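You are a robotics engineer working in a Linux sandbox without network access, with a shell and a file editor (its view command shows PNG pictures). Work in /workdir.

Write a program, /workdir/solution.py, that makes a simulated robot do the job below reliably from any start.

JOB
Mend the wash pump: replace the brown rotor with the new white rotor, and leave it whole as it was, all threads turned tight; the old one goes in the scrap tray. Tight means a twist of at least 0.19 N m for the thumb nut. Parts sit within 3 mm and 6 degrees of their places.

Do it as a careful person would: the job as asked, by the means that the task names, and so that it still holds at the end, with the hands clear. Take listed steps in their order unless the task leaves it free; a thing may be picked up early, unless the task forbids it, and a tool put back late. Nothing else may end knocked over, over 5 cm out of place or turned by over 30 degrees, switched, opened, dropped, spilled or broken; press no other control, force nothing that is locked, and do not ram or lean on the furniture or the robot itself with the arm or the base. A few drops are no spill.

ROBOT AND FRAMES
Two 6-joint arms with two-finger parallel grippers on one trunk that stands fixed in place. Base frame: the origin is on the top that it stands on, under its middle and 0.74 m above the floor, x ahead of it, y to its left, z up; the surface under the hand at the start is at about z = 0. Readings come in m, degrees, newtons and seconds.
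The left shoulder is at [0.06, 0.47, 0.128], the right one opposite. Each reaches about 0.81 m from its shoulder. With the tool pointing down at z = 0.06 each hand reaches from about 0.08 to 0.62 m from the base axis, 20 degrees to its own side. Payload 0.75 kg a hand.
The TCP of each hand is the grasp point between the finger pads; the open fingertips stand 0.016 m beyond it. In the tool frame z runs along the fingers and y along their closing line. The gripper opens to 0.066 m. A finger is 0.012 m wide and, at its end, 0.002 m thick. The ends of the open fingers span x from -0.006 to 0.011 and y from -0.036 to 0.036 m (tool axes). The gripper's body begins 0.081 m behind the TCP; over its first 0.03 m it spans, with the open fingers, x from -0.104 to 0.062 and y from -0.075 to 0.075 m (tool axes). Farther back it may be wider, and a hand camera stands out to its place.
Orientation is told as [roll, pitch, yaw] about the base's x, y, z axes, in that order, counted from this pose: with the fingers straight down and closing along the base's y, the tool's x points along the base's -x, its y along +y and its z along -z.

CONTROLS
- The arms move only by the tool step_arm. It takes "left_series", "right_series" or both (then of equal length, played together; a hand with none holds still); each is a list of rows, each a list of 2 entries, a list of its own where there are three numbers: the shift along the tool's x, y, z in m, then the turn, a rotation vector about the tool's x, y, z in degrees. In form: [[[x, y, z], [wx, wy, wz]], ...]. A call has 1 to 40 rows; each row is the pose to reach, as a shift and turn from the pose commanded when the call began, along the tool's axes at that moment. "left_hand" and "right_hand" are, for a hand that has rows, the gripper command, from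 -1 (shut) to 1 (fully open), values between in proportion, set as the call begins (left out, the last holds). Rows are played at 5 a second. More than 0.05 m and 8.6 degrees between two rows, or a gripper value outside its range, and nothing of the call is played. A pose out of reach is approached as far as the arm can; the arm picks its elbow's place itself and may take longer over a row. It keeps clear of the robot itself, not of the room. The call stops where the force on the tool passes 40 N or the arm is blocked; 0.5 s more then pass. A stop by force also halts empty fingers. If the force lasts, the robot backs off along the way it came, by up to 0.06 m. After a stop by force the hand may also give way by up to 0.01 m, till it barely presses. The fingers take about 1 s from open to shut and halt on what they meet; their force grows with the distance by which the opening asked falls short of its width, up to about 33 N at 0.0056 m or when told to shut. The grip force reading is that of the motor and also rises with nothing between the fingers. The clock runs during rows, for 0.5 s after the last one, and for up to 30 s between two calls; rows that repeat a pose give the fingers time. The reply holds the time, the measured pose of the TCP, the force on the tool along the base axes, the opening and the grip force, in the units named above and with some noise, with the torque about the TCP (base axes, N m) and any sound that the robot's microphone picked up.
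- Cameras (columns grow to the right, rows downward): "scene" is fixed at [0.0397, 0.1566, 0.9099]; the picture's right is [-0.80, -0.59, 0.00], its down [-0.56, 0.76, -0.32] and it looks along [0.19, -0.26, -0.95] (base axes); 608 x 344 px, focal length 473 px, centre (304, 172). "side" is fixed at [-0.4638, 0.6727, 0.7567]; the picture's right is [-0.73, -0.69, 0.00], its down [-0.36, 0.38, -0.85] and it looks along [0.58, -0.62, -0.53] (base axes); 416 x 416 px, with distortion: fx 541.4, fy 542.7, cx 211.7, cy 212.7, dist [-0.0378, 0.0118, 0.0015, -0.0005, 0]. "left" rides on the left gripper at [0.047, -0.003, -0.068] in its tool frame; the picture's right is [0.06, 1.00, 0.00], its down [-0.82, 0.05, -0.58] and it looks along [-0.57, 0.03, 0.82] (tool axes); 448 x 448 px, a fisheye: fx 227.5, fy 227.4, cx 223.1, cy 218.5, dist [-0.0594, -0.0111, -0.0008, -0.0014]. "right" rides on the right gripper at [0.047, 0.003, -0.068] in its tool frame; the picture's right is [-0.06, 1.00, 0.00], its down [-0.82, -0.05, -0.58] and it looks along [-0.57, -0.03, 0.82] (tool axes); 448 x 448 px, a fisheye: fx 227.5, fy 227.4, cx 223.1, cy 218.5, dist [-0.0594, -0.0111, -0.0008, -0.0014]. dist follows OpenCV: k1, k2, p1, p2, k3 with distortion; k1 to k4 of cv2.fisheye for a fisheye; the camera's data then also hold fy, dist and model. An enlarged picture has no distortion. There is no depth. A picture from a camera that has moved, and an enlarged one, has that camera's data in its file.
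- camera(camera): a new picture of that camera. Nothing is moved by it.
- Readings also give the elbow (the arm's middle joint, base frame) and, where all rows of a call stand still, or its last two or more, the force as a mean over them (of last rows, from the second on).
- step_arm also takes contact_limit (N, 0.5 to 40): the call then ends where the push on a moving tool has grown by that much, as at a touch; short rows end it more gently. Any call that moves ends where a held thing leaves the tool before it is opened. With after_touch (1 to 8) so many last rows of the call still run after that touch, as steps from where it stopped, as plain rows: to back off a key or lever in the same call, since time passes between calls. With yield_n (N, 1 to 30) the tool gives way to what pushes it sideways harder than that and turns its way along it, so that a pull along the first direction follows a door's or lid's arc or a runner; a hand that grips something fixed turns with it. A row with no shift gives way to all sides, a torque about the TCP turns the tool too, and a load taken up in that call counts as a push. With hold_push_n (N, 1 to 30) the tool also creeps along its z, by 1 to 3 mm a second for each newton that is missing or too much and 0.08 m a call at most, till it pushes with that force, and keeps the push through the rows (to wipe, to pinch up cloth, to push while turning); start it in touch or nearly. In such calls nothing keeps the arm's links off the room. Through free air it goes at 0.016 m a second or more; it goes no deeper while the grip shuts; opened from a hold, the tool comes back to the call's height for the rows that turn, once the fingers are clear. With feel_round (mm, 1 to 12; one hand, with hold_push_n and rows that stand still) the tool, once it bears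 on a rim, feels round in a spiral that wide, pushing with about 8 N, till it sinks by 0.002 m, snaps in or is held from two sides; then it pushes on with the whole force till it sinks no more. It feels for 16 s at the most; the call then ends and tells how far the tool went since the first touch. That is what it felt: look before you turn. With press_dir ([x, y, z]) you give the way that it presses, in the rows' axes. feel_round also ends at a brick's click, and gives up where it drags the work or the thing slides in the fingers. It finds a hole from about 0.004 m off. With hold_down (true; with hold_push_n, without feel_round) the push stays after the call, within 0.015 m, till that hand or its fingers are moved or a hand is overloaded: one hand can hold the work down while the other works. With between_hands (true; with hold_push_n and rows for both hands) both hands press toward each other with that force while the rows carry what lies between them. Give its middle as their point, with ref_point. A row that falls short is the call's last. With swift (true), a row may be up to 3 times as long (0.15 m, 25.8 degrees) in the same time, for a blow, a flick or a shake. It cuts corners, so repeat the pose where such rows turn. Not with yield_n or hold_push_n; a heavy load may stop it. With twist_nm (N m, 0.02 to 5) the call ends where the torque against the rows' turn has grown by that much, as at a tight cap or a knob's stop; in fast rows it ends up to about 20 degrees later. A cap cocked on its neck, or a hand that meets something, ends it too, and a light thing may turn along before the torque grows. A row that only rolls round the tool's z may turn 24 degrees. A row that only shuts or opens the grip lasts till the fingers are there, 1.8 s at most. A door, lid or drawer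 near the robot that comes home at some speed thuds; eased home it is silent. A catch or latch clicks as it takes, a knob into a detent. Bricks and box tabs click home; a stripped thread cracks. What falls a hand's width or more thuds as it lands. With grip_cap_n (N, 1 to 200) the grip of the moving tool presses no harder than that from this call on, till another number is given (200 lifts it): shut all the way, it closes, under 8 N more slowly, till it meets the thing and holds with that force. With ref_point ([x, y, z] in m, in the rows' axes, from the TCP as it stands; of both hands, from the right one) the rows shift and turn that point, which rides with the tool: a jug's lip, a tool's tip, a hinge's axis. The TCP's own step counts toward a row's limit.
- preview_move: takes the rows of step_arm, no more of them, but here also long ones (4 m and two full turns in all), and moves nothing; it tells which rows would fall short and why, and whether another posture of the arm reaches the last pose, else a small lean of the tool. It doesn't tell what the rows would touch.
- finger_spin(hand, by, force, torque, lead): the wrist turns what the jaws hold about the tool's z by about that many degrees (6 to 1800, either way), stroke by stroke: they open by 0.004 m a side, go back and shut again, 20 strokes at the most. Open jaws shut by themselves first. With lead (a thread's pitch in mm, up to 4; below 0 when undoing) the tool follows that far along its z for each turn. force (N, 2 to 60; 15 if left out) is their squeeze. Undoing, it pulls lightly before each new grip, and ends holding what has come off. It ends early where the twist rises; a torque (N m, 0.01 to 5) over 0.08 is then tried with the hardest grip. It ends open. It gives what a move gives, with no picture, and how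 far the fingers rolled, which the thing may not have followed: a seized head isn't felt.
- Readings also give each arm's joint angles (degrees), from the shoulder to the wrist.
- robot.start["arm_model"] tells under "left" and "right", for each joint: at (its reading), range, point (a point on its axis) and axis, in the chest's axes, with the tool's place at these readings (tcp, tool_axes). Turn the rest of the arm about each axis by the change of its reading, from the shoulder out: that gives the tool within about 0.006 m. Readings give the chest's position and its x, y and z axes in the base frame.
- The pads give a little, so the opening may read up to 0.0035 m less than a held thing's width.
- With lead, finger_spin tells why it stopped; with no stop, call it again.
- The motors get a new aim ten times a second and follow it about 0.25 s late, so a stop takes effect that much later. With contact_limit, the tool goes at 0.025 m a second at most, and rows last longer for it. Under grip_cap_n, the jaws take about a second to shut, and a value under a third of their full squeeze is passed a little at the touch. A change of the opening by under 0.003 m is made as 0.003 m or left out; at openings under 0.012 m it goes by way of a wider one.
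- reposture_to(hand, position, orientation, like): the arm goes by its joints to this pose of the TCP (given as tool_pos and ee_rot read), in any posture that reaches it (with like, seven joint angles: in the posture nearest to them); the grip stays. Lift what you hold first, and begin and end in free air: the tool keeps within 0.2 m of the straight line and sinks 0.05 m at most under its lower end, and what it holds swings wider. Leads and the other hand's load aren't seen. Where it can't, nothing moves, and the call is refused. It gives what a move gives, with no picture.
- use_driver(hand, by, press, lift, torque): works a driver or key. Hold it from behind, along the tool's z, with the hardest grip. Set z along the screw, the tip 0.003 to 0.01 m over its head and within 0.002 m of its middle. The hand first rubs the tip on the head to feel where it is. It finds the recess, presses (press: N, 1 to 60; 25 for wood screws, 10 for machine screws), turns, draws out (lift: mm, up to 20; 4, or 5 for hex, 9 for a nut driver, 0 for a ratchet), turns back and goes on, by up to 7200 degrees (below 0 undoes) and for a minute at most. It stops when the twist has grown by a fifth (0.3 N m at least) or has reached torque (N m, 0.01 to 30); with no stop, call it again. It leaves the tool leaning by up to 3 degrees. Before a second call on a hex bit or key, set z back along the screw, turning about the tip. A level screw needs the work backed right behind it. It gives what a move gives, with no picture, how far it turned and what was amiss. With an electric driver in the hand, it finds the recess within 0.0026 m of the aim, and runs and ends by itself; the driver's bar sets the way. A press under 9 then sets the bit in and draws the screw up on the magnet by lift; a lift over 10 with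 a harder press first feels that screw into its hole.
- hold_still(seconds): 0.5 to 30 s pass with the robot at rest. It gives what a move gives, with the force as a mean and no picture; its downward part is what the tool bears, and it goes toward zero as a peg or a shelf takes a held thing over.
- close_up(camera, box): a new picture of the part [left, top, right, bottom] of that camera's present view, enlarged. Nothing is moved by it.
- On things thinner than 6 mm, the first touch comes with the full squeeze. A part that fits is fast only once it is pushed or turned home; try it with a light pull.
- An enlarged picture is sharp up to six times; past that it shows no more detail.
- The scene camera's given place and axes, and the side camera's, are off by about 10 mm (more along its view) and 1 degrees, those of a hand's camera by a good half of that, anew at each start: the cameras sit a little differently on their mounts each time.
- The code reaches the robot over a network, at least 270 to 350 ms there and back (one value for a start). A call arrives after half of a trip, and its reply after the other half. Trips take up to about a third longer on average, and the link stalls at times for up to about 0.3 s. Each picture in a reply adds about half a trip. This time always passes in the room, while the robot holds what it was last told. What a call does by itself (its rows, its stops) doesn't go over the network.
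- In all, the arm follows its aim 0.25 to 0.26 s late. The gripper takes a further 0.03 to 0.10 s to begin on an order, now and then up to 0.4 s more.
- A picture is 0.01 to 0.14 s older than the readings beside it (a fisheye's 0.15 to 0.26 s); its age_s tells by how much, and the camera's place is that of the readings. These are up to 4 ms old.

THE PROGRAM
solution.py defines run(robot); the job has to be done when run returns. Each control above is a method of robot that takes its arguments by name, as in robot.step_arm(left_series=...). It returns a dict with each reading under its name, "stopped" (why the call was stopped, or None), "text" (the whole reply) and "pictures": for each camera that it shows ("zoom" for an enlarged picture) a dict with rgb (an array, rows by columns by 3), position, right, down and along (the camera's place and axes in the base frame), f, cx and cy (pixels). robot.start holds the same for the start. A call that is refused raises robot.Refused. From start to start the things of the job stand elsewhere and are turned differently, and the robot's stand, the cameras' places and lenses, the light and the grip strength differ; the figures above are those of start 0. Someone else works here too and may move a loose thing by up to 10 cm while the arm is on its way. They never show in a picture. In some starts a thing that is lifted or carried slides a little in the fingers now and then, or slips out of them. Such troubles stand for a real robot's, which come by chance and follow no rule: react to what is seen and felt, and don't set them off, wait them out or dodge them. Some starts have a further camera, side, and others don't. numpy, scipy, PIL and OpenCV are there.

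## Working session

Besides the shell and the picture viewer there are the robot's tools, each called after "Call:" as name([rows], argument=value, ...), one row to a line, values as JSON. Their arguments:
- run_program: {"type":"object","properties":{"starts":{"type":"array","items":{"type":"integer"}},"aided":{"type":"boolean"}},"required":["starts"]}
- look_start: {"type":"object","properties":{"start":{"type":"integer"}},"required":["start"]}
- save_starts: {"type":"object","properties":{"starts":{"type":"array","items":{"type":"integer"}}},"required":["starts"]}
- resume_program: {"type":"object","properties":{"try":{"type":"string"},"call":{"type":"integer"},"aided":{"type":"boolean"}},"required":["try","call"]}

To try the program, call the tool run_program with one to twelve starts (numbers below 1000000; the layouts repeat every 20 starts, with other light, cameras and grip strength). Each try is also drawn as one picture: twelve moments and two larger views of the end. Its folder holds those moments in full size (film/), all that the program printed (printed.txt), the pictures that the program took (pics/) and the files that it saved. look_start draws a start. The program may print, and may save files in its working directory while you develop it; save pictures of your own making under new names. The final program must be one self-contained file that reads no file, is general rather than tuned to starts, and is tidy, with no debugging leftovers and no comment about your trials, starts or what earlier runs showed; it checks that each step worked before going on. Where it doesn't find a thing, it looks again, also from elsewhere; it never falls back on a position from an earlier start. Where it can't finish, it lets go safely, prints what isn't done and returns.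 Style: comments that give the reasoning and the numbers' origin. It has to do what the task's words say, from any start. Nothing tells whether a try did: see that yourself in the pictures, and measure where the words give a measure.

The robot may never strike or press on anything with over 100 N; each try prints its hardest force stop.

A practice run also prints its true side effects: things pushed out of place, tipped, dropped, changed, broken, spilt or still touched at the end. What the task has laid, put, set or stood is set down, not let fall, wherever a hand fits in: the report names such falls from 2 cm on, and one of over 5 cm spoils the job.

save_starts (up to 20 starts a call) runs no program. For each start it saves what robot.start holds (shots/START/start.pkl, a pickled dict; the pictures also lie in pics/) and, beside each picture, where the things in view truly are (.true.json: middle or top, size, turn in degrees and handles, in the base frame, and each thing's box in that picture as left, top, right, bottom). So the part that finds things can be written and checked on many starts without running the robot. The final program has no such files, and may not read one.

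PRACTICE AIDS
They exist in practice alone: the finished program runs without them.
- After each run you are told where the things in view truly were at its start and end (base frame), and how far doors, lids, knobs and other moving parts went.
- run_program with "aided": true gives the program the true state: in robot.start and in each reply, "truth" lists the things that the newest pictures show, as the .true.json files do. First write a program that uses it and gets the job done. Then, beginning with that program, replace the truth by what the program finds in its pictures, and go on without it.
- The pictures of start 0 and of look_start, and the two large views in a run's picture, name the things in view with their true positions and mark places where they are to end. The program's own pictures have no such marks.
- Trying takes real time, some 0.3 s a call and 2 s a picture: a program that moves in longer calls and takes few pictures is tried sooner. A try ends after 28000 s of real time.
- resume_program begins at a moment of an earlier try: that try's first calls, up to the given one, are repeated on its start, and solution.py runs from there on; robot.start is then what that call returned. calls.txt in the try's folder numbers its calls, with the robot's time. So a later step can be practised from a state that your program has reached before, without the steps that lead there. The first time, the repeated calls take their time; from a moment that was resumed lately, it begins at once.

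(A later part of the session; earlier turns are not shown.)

View /workdir/pics/scenes0.png

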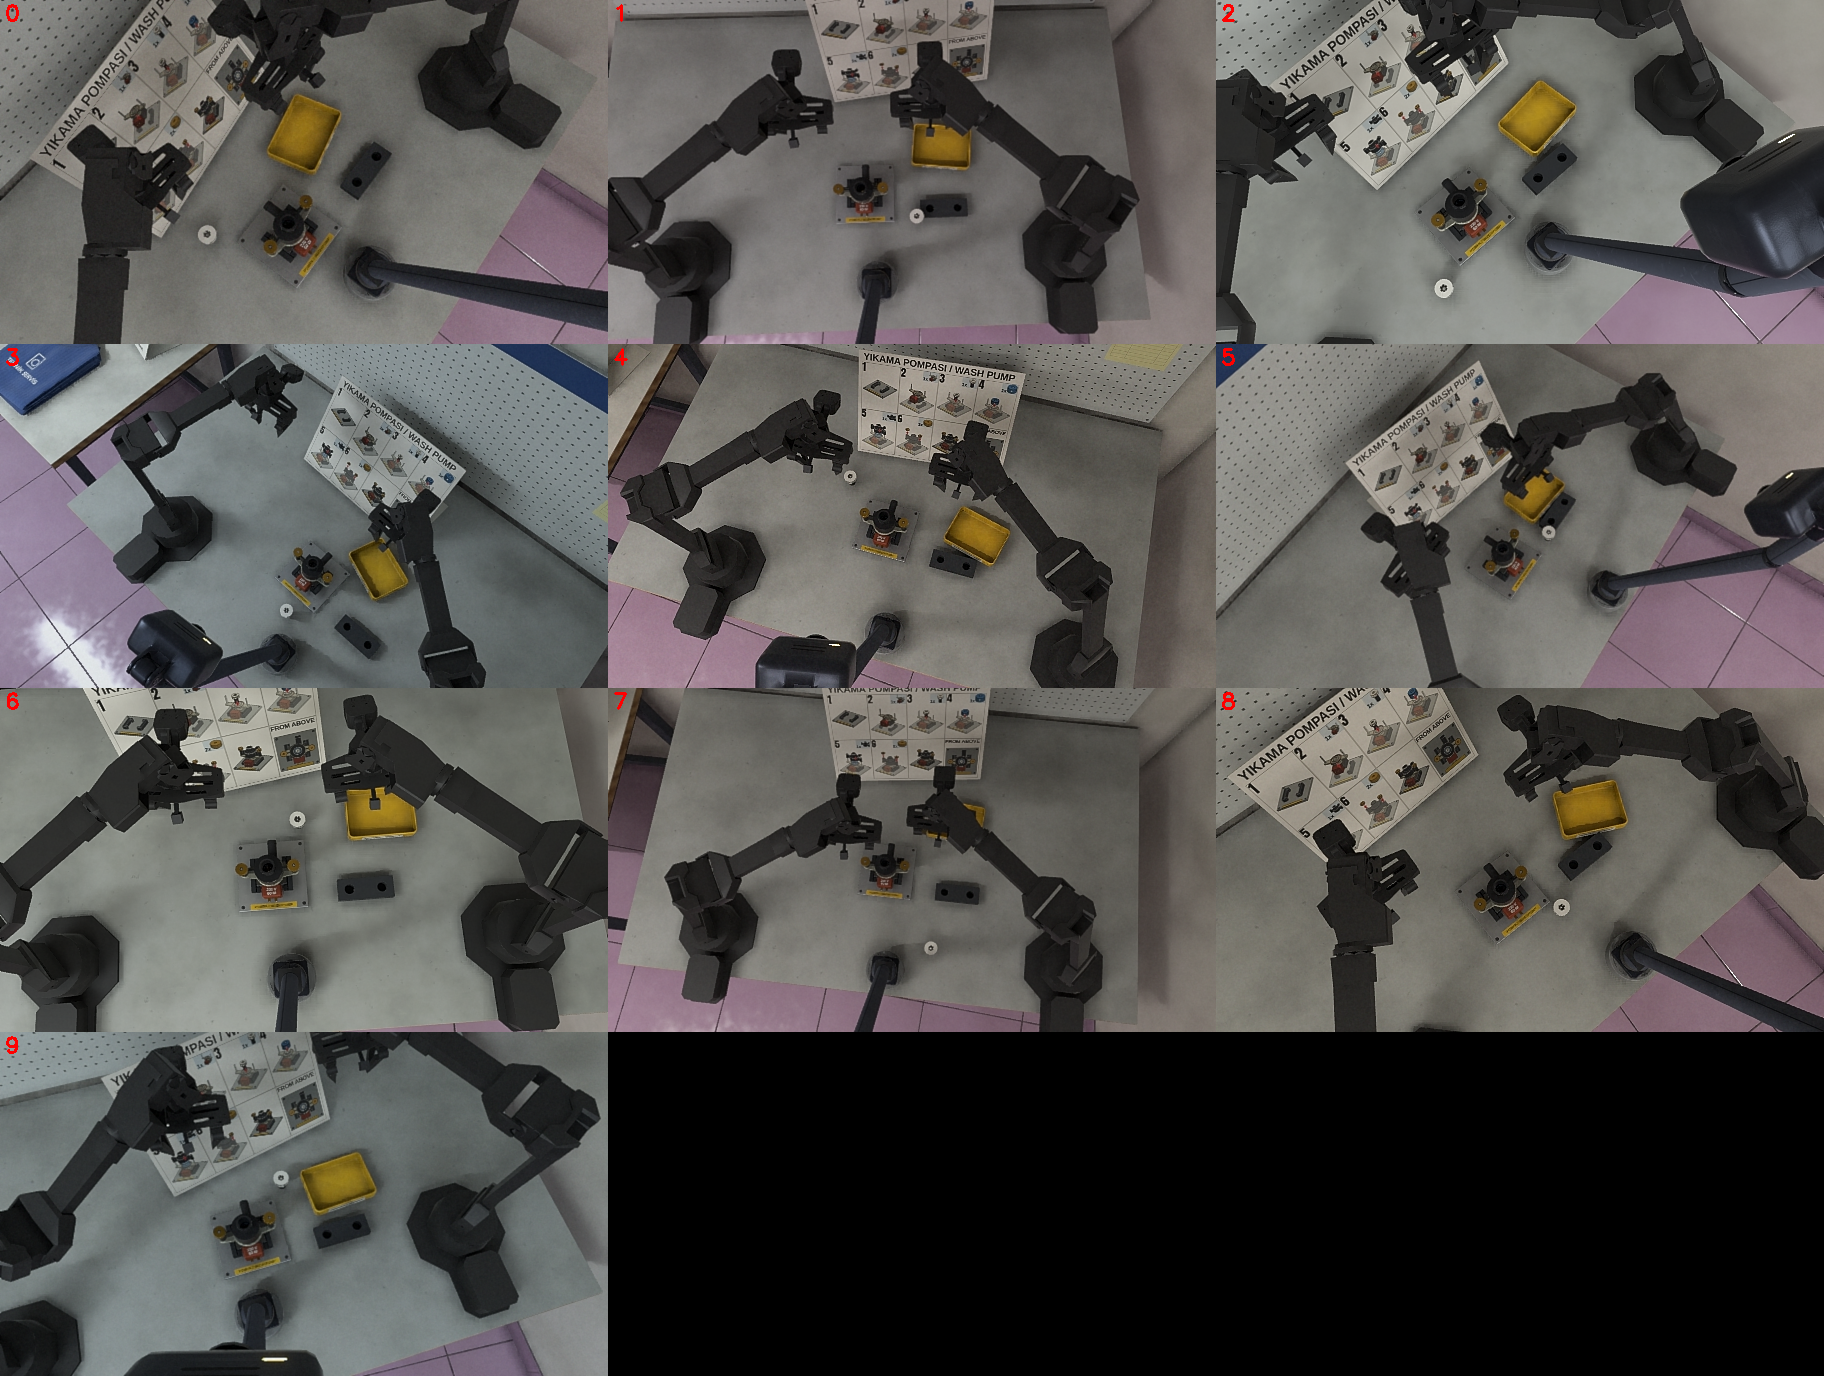

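View /workdir/pics/scenes1.png

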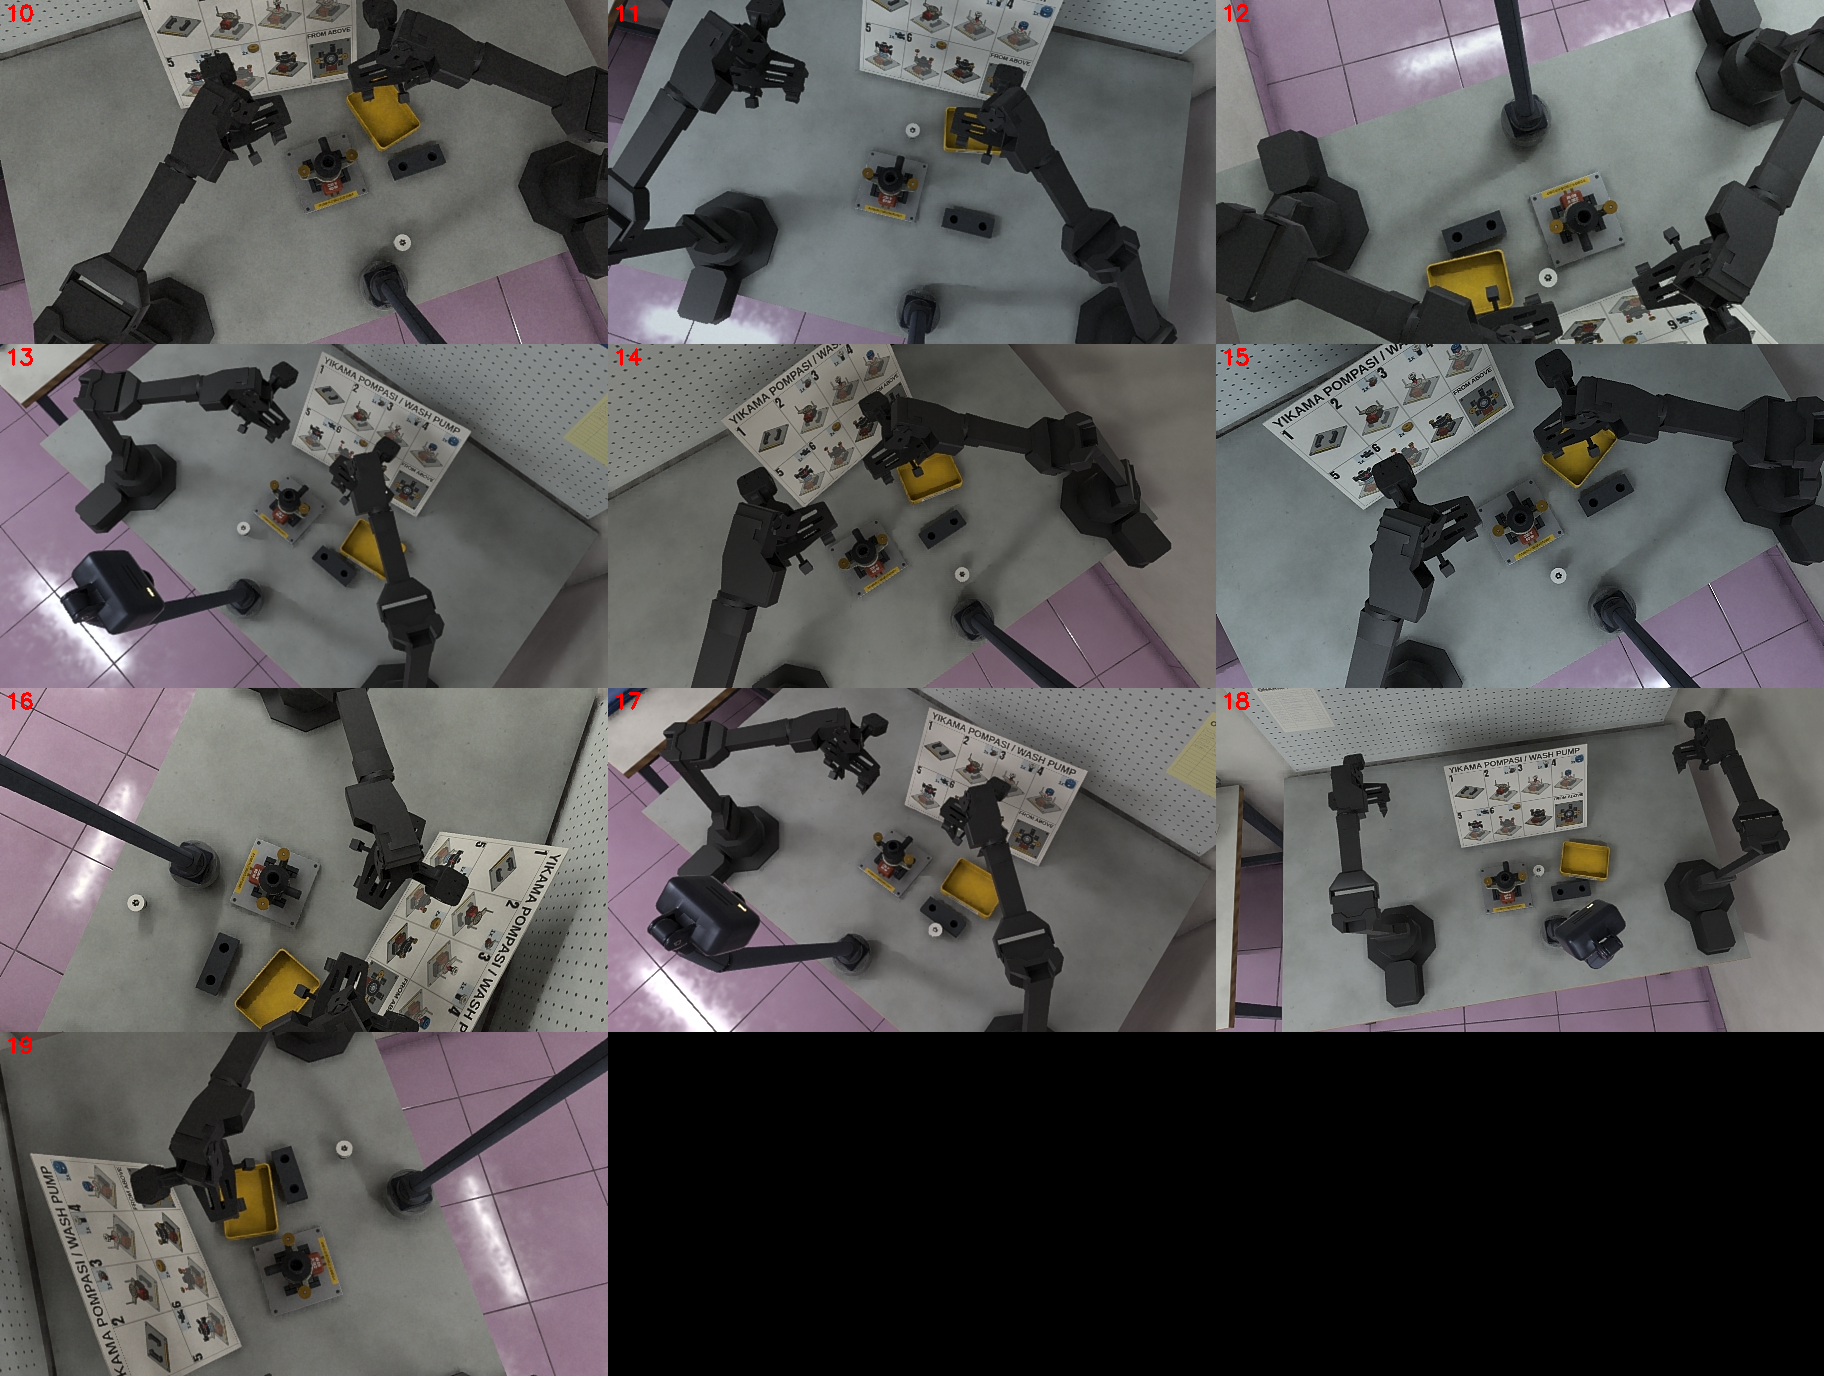

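```bash
cd /workdir; cat > solution.py <<'E'
import numpy as np, cv2
def run(robot):
    def sv(r,n):
        p=r['pictures']['zoom']; print(n,p['rgb'].shape,{k:v for k,v in p.items() if k!='rgb'}); 
    r=robot.close_up(camera='scene',box=[250,10,420,130]); sv(r,'a'); print(r['text'])
    r=robot.close_up(camera='scene',box=[250,25,340,75]); sv(r,'a')
    r=robot.close_up(camera='scene',box=[325,25,420,85]); sv(r,'a')
    r=robot.close_up(camera='scene',box=[245,65,335,120]); sv(r,'a')
    r=robot.close_up(camera='scene',box=[235,150,315,225]); sv(r,'a')
    r=robot.close_up(camera='side',box=[100,100,300,300]); sv(r,'a')
    r=robot.close_up(camera='left',box=[100,0,300,200]); sv(r,'a')
    print([m for m in dir(robot) if not m.startswith('_')])
E
```

```text
(no output)
```

Call:
run_program(starts=[4], aided=true)

```text
start 4: the program ran to its end; ended at 4 s after 7 calls; force stops 0; side effects: none; picture: runs/002_start4/film.png
truly, at the start (base frame, m): pump motor middle [0.256, 0.08, 0.055], turned -90.0 degrees; white rotor middle [0.381, 0.216, 0.023], turned 173.0 degrees; diffuser ring middle [0.27, 0.08, 0.071], turned -90.0 degrees; pump housing middle [0.286, 0.08, 0.086], turned -90.0 degrees; thumb nut middle [0.27, 0.132, 0.097], turned -90.0 degrees; thumb nut middle [0.27, 0.028, 0.097], turned -90.0 degrees; scrap top [0.314, -0.162, 0.004], turned -104.0 degrees; scrap tray middle [0.314, -0.162, 0.015], turned -104.0 degrees; leaflet middle [0.596, 0.031, 0.133], turned -85.0 degrees
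truly, at the end (base frame, m): pump motor middle [0.256, 0.08, 0.055], turned -90.0 degrees; white rotor middle [0.381, 0.216, 0.023], turned 173.0 degrees; diffuser ring middle [0.27, 0.08, 0.071], turned -90.0 degrees; pump housing middle [0.286, 0.08, 0.086], turned -90.0 degrees; thumb nut middle [0.27, 0.132, 0.097], turned -90.0 degrees; thumb nut middle [0.27, 0.028, 0.097], turned -90.0 degrees; scrap top [0.314, -0.162, 0.004], turned -104.0 degrees; scrap tray middle [0.314, -0.162, 0.015], turned -104.0 degrees; leaflet middle [0.596, 0.031, 0.133], turned -85.0 degrees
a (344, 608, 3) {'position': array([-0.105 , -0.1157,  1.2367]), 'right': array([ 0.2785, -0.9604,  0.    ]), 'down': array([-0.8994, -0.2608, -0.3507]), 'along': array([ 0.3368,  0.0977, -0.9365]), 'f': 1354.7, 'cx': 215.1, 'cy': 464.4, 'age_s': 0.037}
2.87 times; it has an f, cx and cy of its own
a (344, 608, 3) {'position': array([-0.105 , -0.1157,  1.2367]), 'right': array([ 0.2785, -0.9604,  0.    ]), 'down': array([-0.8994, -0.2608, -0.3507]), 'along': array([ 0.3368,  0.0977, -0.9365]), 'f': 3192.4, 'cx': 364.8, 'cy': 996.2, 'age_s': 0.047}
a (344, 608, 3) {'position': array([-0.105 , -0.1157,  1.2367]), 'right': array([ 0.2785, -0.9604,  0.    ]), 'down': array([-0.8994, -0.2608, -0.3507]), 'along': array([ 0.3368,  0.0977, -0.9365]), 'f': 2709.4, 'cx': -88.7, 'cy': 842.8, 'age_s': 0.036}
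a (344, 608, 3) {'position': array([-0.105 , -0.1157,  1.2367]), 'right': array([ 0.2785, -0.9604,  0.    ]), 'down': array([-0.8994, -0.2608, -0.3507]), 'along': array([ 0.3368,  0.0977, -0.9365]), 'f': 2955.7, 'cx': 391.6, 'cy': 669.2, 'age_s': 0.023}
a (344, 608, 3) {'position': array([-0.105 , -0.1157,  1.2367]), 'right': array([ 0.2785, -0.9604,  0.    ]), 'down': array([-0.8994, -0.2608, -0.3507]), 'along': array([ 0.3368,  0.0977, -0.9365]), 'f': 2167.5, 'cx': 437.0, 'cy': 100.9, 'age_s': 0.02}
a (416, 416, 3) {'position': array([-0.1077,  0.3055,  0.7831]), 'right': array([-0.69  , -0.7239,  0.    ]), 'down': array([-0.5665,  0.54  , -0.6225]), 'along': array([ 0.4506, -0.4295, -0.7826]), 'f': 972.2, 'cx': 232.2, 'cy': 234.5, 'age_s': 0.033}
a (448, 448, 3) {'position': array([0.2374, 0.2086, 0.3688]), 'right': array([-0.0571,  0.9982,  0.0165]), 'down': array([0.8234, 0.0378, 0.5662]), 'along': array([ 0.5646,  0.046 , -0.8241]), 'f': 104.4, 'cx': 223.8, 'cy': 223.8, 'age_s': 0.245}
['Refused', 'start']
```

```bash
cd /workdir; ls -R runs/002_start4 | head -60; cat runs/002_start4/calls.txt; python3 -c "
import cv2,glob,numpy as np
fs=sorted(glob.glob('runs/002_start4/pics/*zoom*.png'));print(fs)
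I=[cv2.imread(f) for f in fs]
cv2.imwrite('pics/z.png',np.vstack([np.hstack(I[0:2]),np.hstack(I[2:4]),np.hstack([I[4],cv2.resize(I[5],(344,344)),cv2.resize(I[6],(264,344))])]))"
```

```text
runs/002_start4:
calls.txt
film
film.png
pics
printed.txt
solution.py

runs/002_start4/film:
00_0s.png
01_0s.png
02_0s.png
03_0s.png
04_0s.png
05_0s.png
06_4s.png
07_4s.png
08_4s.png
09_4s.png
10_4s.png
11_4s.png

runs/002_start4/pics:
000_left.json
000_left.png
000_right.json
000_right.png
000_scene.json
000_scene.png
000_side.json
000_side.png
001_zoom.json
001_zoom.png
002_zoom.json
002_zoom.png
003_zoom.json
003_zoom.png
004_zoom.json
004_zoom.png
005_zoom.json
005_zoom.png
006_zoom.json
006_zoom.png
007_zoom.json
007_zoom.png
1 0.2 s close_up
2 0.7 s close_up
3 1.2 s close_up
4 1.8 s close_up
5 2.3 s close_up
6 2.9 s close_up
7 3.4 s close_up
['runs/002_start4/pics/001_zoom.png', 'runs/002_start4/pics/002_zoom.png', 'runs/002_start4/pics/003_zoom.png', 'runs/002_start4/pics/004_zoom.png', 'runs/002_start4/pics/005_zoom.png', 'runs/002_start4/pics/006_zoom.png', 'runs/002_start4/pics/007_zoom.png']
```

View /workdir/pics/z.png

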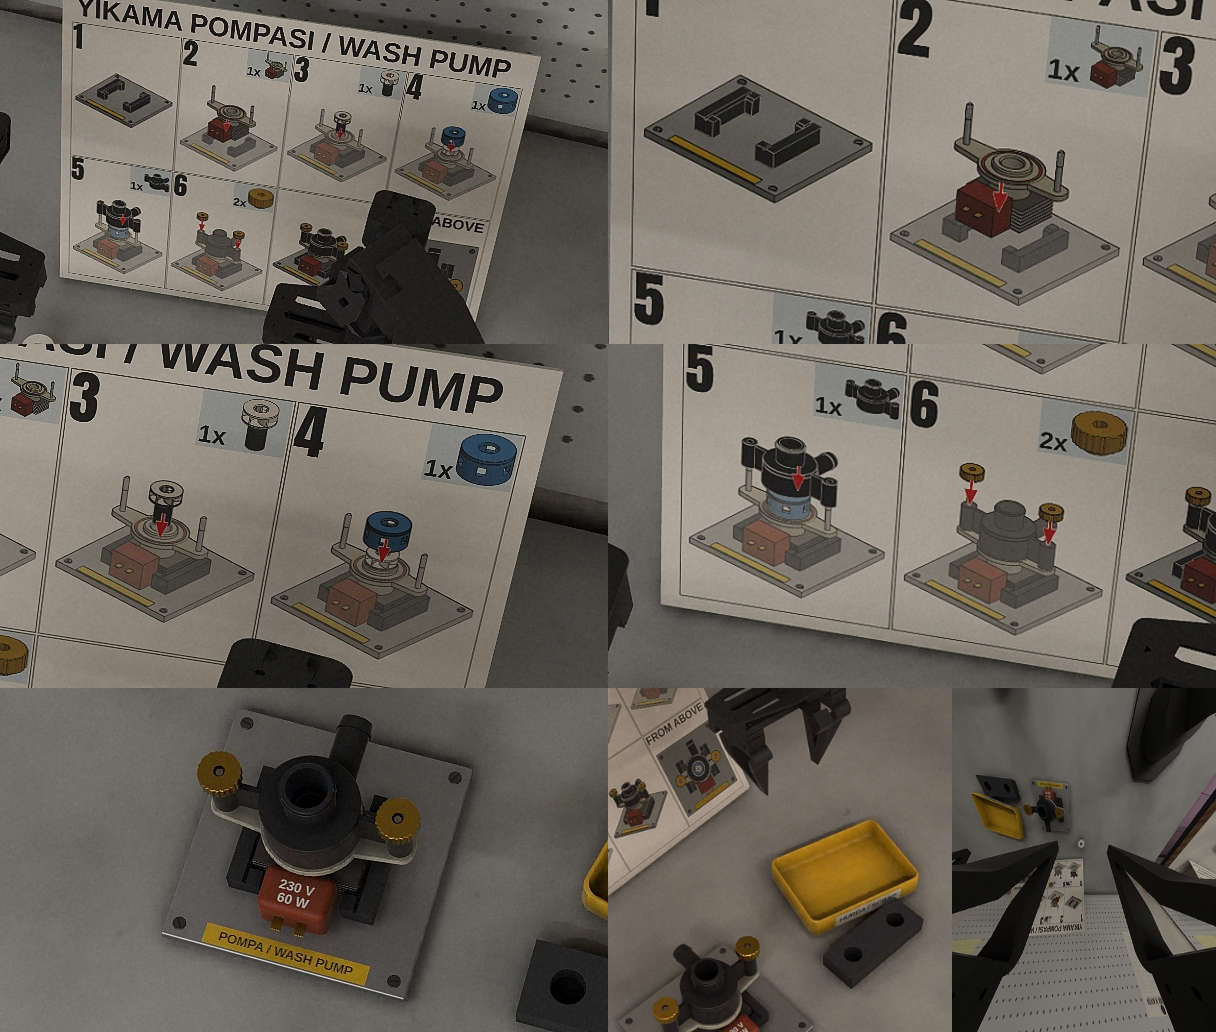

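```bash
mkdir -p /workdir/dev; cd /workdir; cat > dev/base.py <<'E'
import numpy as np, cv2, pickle, time
from scipy.spatial.transform import Rotation as Rot
R0=np.diag([-1.,1.,-1.])
def rpy2R(r): return Rot.from_euler('xyz',r,degrees=True).as_matrix()@R0
def R2rpy(R): return Rot.from_matrix(R@R0).as_euler('xyz',degrees=True)
def rv(R): return Rot.from_matrix(R).as_rotvec(degrees=True)
def exprv(v): return Rot.from_rotvec(v,degrees=True).as_matrix()
np.set_printoptions(precision=4,suppress=True,linewidth=200)
LOG=[]
def dump():
    pickle.dump(LOG,open('log.pkl','wb'))
class Rec:
    def __init__(s,robot):
        s.r=robot; s.last=robot.start; LOG.append(('start',{},robot.start))
    def call(s,name,**k):
        r=getattr(s.r,name)(**k); LOG.append((name,k,r))
        if 'left_tool_pos' in r: s.last=r
        return r
class Arm:
    def __init__(s,rec,h):
        s.rec=rec; s.h=h; s.cp,s.cR=s.pose()
    def pose(s):
        r=s.rec.last; return np.array(r[s.h+'_tool_pos']),rpy2R(r[s.h+'_ee_rot'])
    def get(s,k): return s.rec.last[s.h+'_'+k]
    def show(s,tag=''):
        p,R=s.pose(); r=s.rec.last
        print(tag,'t',r['clock'],'p',p*1000,'rpy',R2rpy(R).round(1),'cmd-meas',((s.cp-p)*1000).round(1),rv(s.cR@R.T).round(1),'F',s.get('contact_force'),'T',s.get('torque'),'w',s.get('width'),s.get('grip_force'),'stop',r['stopped'])
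    def cmd(s,p,R=None,grip=None,step=0.03,astep=8,hold=0,**kw):
        p=np.array(p,float); R=s.cR if R is None else R
        d=s.cR.T@(p-s.cp); w=rv(s.cR.T@R)
        n=int(max(1,np.ceil(np.linalg.norm(d)/step),np.ceil(np.linalg.norm(w)/astep)))
        rows=[[(d*i/n).tolist(),(w*i/n).tolist()] for i in list(range(1,n+1))+[n]*hold]
        k={s.h+'_series':rows}; k.update(kw)
        if grip is not None: k[s.h+'_hand']=grip
        r=s.rec.call('step_arm',**k); s.cp,s.cR=p,R
        return r
E
cat > dev/e1.py <<'E'
def run(robot):
    rec=Rec(robot); L=Arm(rec,'left'); Rr=Arm(rec,'right')
    r=Rr.cmd([0.3,-0.3,0.28]); Rr.show(); print(r['text']); print(r.keys(), r['pictures'].keys())
    P=np.array([0.27,0.08,0])
    L.cmd(P+[0,0,0.22],rpy2R([0,0,0])); L.show()
    rec.call('hold_still',seconds=1); L.show()
    rec.call('camera',camera='left')
    for b in ([124,20,324,220],[124,70,324,270],[174,70,274,170],[174,174,274,274]):
        r=rec.call('close_up',camera='left',box=b); print(b,{k:v for k,v in r['pictures']['zoom'].items() if k!='rgb'},r['text'])
    L.cmd(P+[0,0,0.15]); L.show()
    rec.call('camera',camera='left')
    for b in ([124,70,324,270],[74,74,374,374]):
        r=rec.call('close_up',camera='left',box=b); print(b,{k:v for k,v in r['pictures']['zoom'].items() if k!='rgb'},r['text'])
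    # small steps: dead band
    for ax in range(3):
        for d in [1]*6+[-1]*12+[1]*6:
            e=np.zeros(3); e[ax]=d*0.001
            L.cmd(L.cp+e); L.show(f'ax{ax} {d}')
    dump()
E
cat dev/base.py dev/e1.py > solution.py
```

```text
(no output)
```

Call:
run_program(starts=[4], aided=true)

```text
start 4: the program ran to its end; ended at 89 s after 84 calls; force stops 0; side effects: none; picture: runs/003_start4/film.png
truly, at the start (base frame, m): pump motor middle [0.256, 0.08, 0.055], turned -90.0 degrees; white rotor middle [0.381, 0.216, 0.023], turned 173.0 degrees; diffuser ring middle [0.27, 0.08, 0.071], turned -90.0 degrees; pump housing middle [0.286, 0.08, 0.086], turned -90.0 degrees; thumb nut middle [0.27, 0.132, 0.097], turned -90.0 degrees; thumb nut middle [0.27, 0.028, 0.097], turned -90.0 degrees; scrap top [0.314, -0.162, 0.004], turned -104.0 degrees; scrap tray middle [0.314, -0.162, 0.015], turned -104.0 degrees; leaflet middle [0.596, 0.031, 0.133], turned -85.0 degrees
truly, at the end (base frame, m): pump motor middle [0.256, 0.08, 0.055], turned -90.0 degrees; white rotor middle [0.381, 0.216, 0.023], turned 173.0 degrees; diffuser ring middle [0.27, 0.08, 0.071], turned -90.0 degrees; pump housing middle [0.286, 0.08, 0.086], turned -90.0 degrees; thumb nut middle [0.27, 0.132, 0.097], turned -90.0 degrees; thumb nut middle [0.27, 0.028, 0.097], turned -90.0 degrees; brown rotor middle [0.27, 0.08, 0.055], turned -90.0 degrees; scrap top [0.314, -0.162, 0.004], turned -104.0 degrees; scrap tray middle [0.314, -0.162, 0.015], turned -104.0 degrees; leaflet middle [0.596, 0.031, 0.133], turned -85.0 degrees
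9 -0.4  0. ] F [-0.6, -1.1, 0.9] T [0.05, 0.04, 0.04] w 0.0659 0.1 stop None
ax2 -1 t 74.0 p [270.2  79.  148.8] rpy [0.7 0.3 0. ] cmd-meas [-0.2  1.   3.2] [-0.7 -0.3  0. ] F [1.7, -3.6, 2.3] T [0.05, 0.04, -0.02] w 0.0659 0.2 stop None
ax2 -1 t 75.0 p [270.2  79.1 148.8] rpy [0.7 0.3 0. ] cmd-meas [-0.2  0.9  2.2] [-0.7 -0.3  0. ] F [2.0, -3.2, 0.4] T [0.09, 0.06, 0.01] w 0.0659 0.0 stop None
ax2 -1 t 76.1 p [270.5  78.6 148.7] rpy [ 0.5  0.2 -0. ] cmd-meas [-0.5  1.4  1.3] [-0.5 -0.2  0. ] F [3.0, -4.1, 1.2] T [0.08, 0.05, 0.01] w 0.0659 0.1 stop None
ax2 -1 t 77.2 p [270.7  78.3 147.9] rpy [ 0.4  0.1 -0. ] cmd-meas [-0.7  1.7  1.1] [-0.4 -0.1  0. ] F [1.4, -3.6, 1.9] T [0.11, 0.04, 0.0] w 0.0659 0.0 stop None
ax2 -1 t 78.2 p [270.8  78.1 147.8] rpy [0.3 0.1 0. ] cmd-meas [-0.8  1.9  0.2] [-0.3 -0.1  0. ] F [2.0, -3.9, 1.6] T [0.02, 0.05, 0.02] w 0.0659 0.0 stop None
ax2 -1 t 79.3 p [270.7  77.8 147.1] rpy [0.3 0.1 0. ] cmd-meas [-0.7  2.2 -0.1] [-0.3 -0.1  0. ] F [1.3, -3.7, 1.2] T [0.09, 0.08, -0.03] w 0.0659 0.0 stop None
ax2 -1 t 80.3 p [270.7  77.8 146.6] rpy [0.3 0.  0. ] cmd-meas [-0.7  2.2 -0.6] [-0.3  0.   0. ] F [1.6, -3.1, 1.7] T [0.04, 0.05, 0.0] w 0.0659 0.0 stop None
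ax2 -1 t 81.4 p [270.7  78.3 145.3] rpy [0.3 0.  0. ] cmd-meas [-0.7  1.7 -0.3] [-0.3  0.   0. ] F [0.5, -2.7, 1.4] T [0.08, 0.07, 0.0] w 0.0659 0.0 stop None
ax2 -1 t 82.5 p [270.3  78.8 143.2] rpy [ 0.4  0.1 -0. ] cmd-meas [-0.3  1.2  0.8] [-0.4 -0.1  0. ] F [1.6, -3.5, 1.8] T [0.06, 0.06, 0.03] w 0.0659 0.0 stop None
ax2 1 t 83.5 p [270.3  78.9 143.1] rpy [ 0.4  0.1 -0. ] cmd-meas [-0.3  1.1  1.9] [-0.4 -0.1  0. ] F [2.4, -3.2, 0.9] T [-0.02, -0.03, 0.04] w 0.0659 0.0 stop None
ax2 1 t 84.5 p [269.9  79.5 142.8] rpy [ 0.5  0.2 -0. ] cmd-meas [0.1 0.5 3.2] [-0.5 -0.2  0. ] F [0.7, -2.2, 0.0] T [-0.09, -0.02, 0.03] w 0.0659 0.1 stop None
ax2 1 t 85.6 p [269.7  80.4 143.2] rpy [0.7 0.3 0. ] cmd-meas [ 0.3 -0.4  3.8] [-0.7 -0.3  0. ] F [0.0, -0.5, -0.8] T [-0.07, -0.04, 0.02] w 0.0659 0.1 stop None
ax2 1 t 86.6 p [269.4  81.  143.2] rpy [0.9 0.4 0. ] cmd-meas [ 0.6 -1.   4.8] [-0.9 -0.4  0. ] F [-1.2, 1.0, -2.4] T [-0.08, -0.06, 0.03] w 0.0659 0.1 stop None
ax2 1 t 87.6 p [269.3  81.3 143.4] rpy [1.  0.4 0. ] cmd-meas [ 0.7 -1.3  5.6] [-1.  -0.4  0. ] F [-0.2, -0.8, -2.2] T [-0.05, -0.05, 0.04] w 0.0659 0.1 stop None
ax2 1 t 88.7 p [269.2  81.5 143.6] rpy [1.  0.4 0. ] cmd-meas [ 0.8 -1.5  6.4] [-1.  -0.4  0. ] F [-0.3, 0.0, -1.8] T [-0.06, -0.05, -0.01] w 0.0659 0.2 stop None
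```

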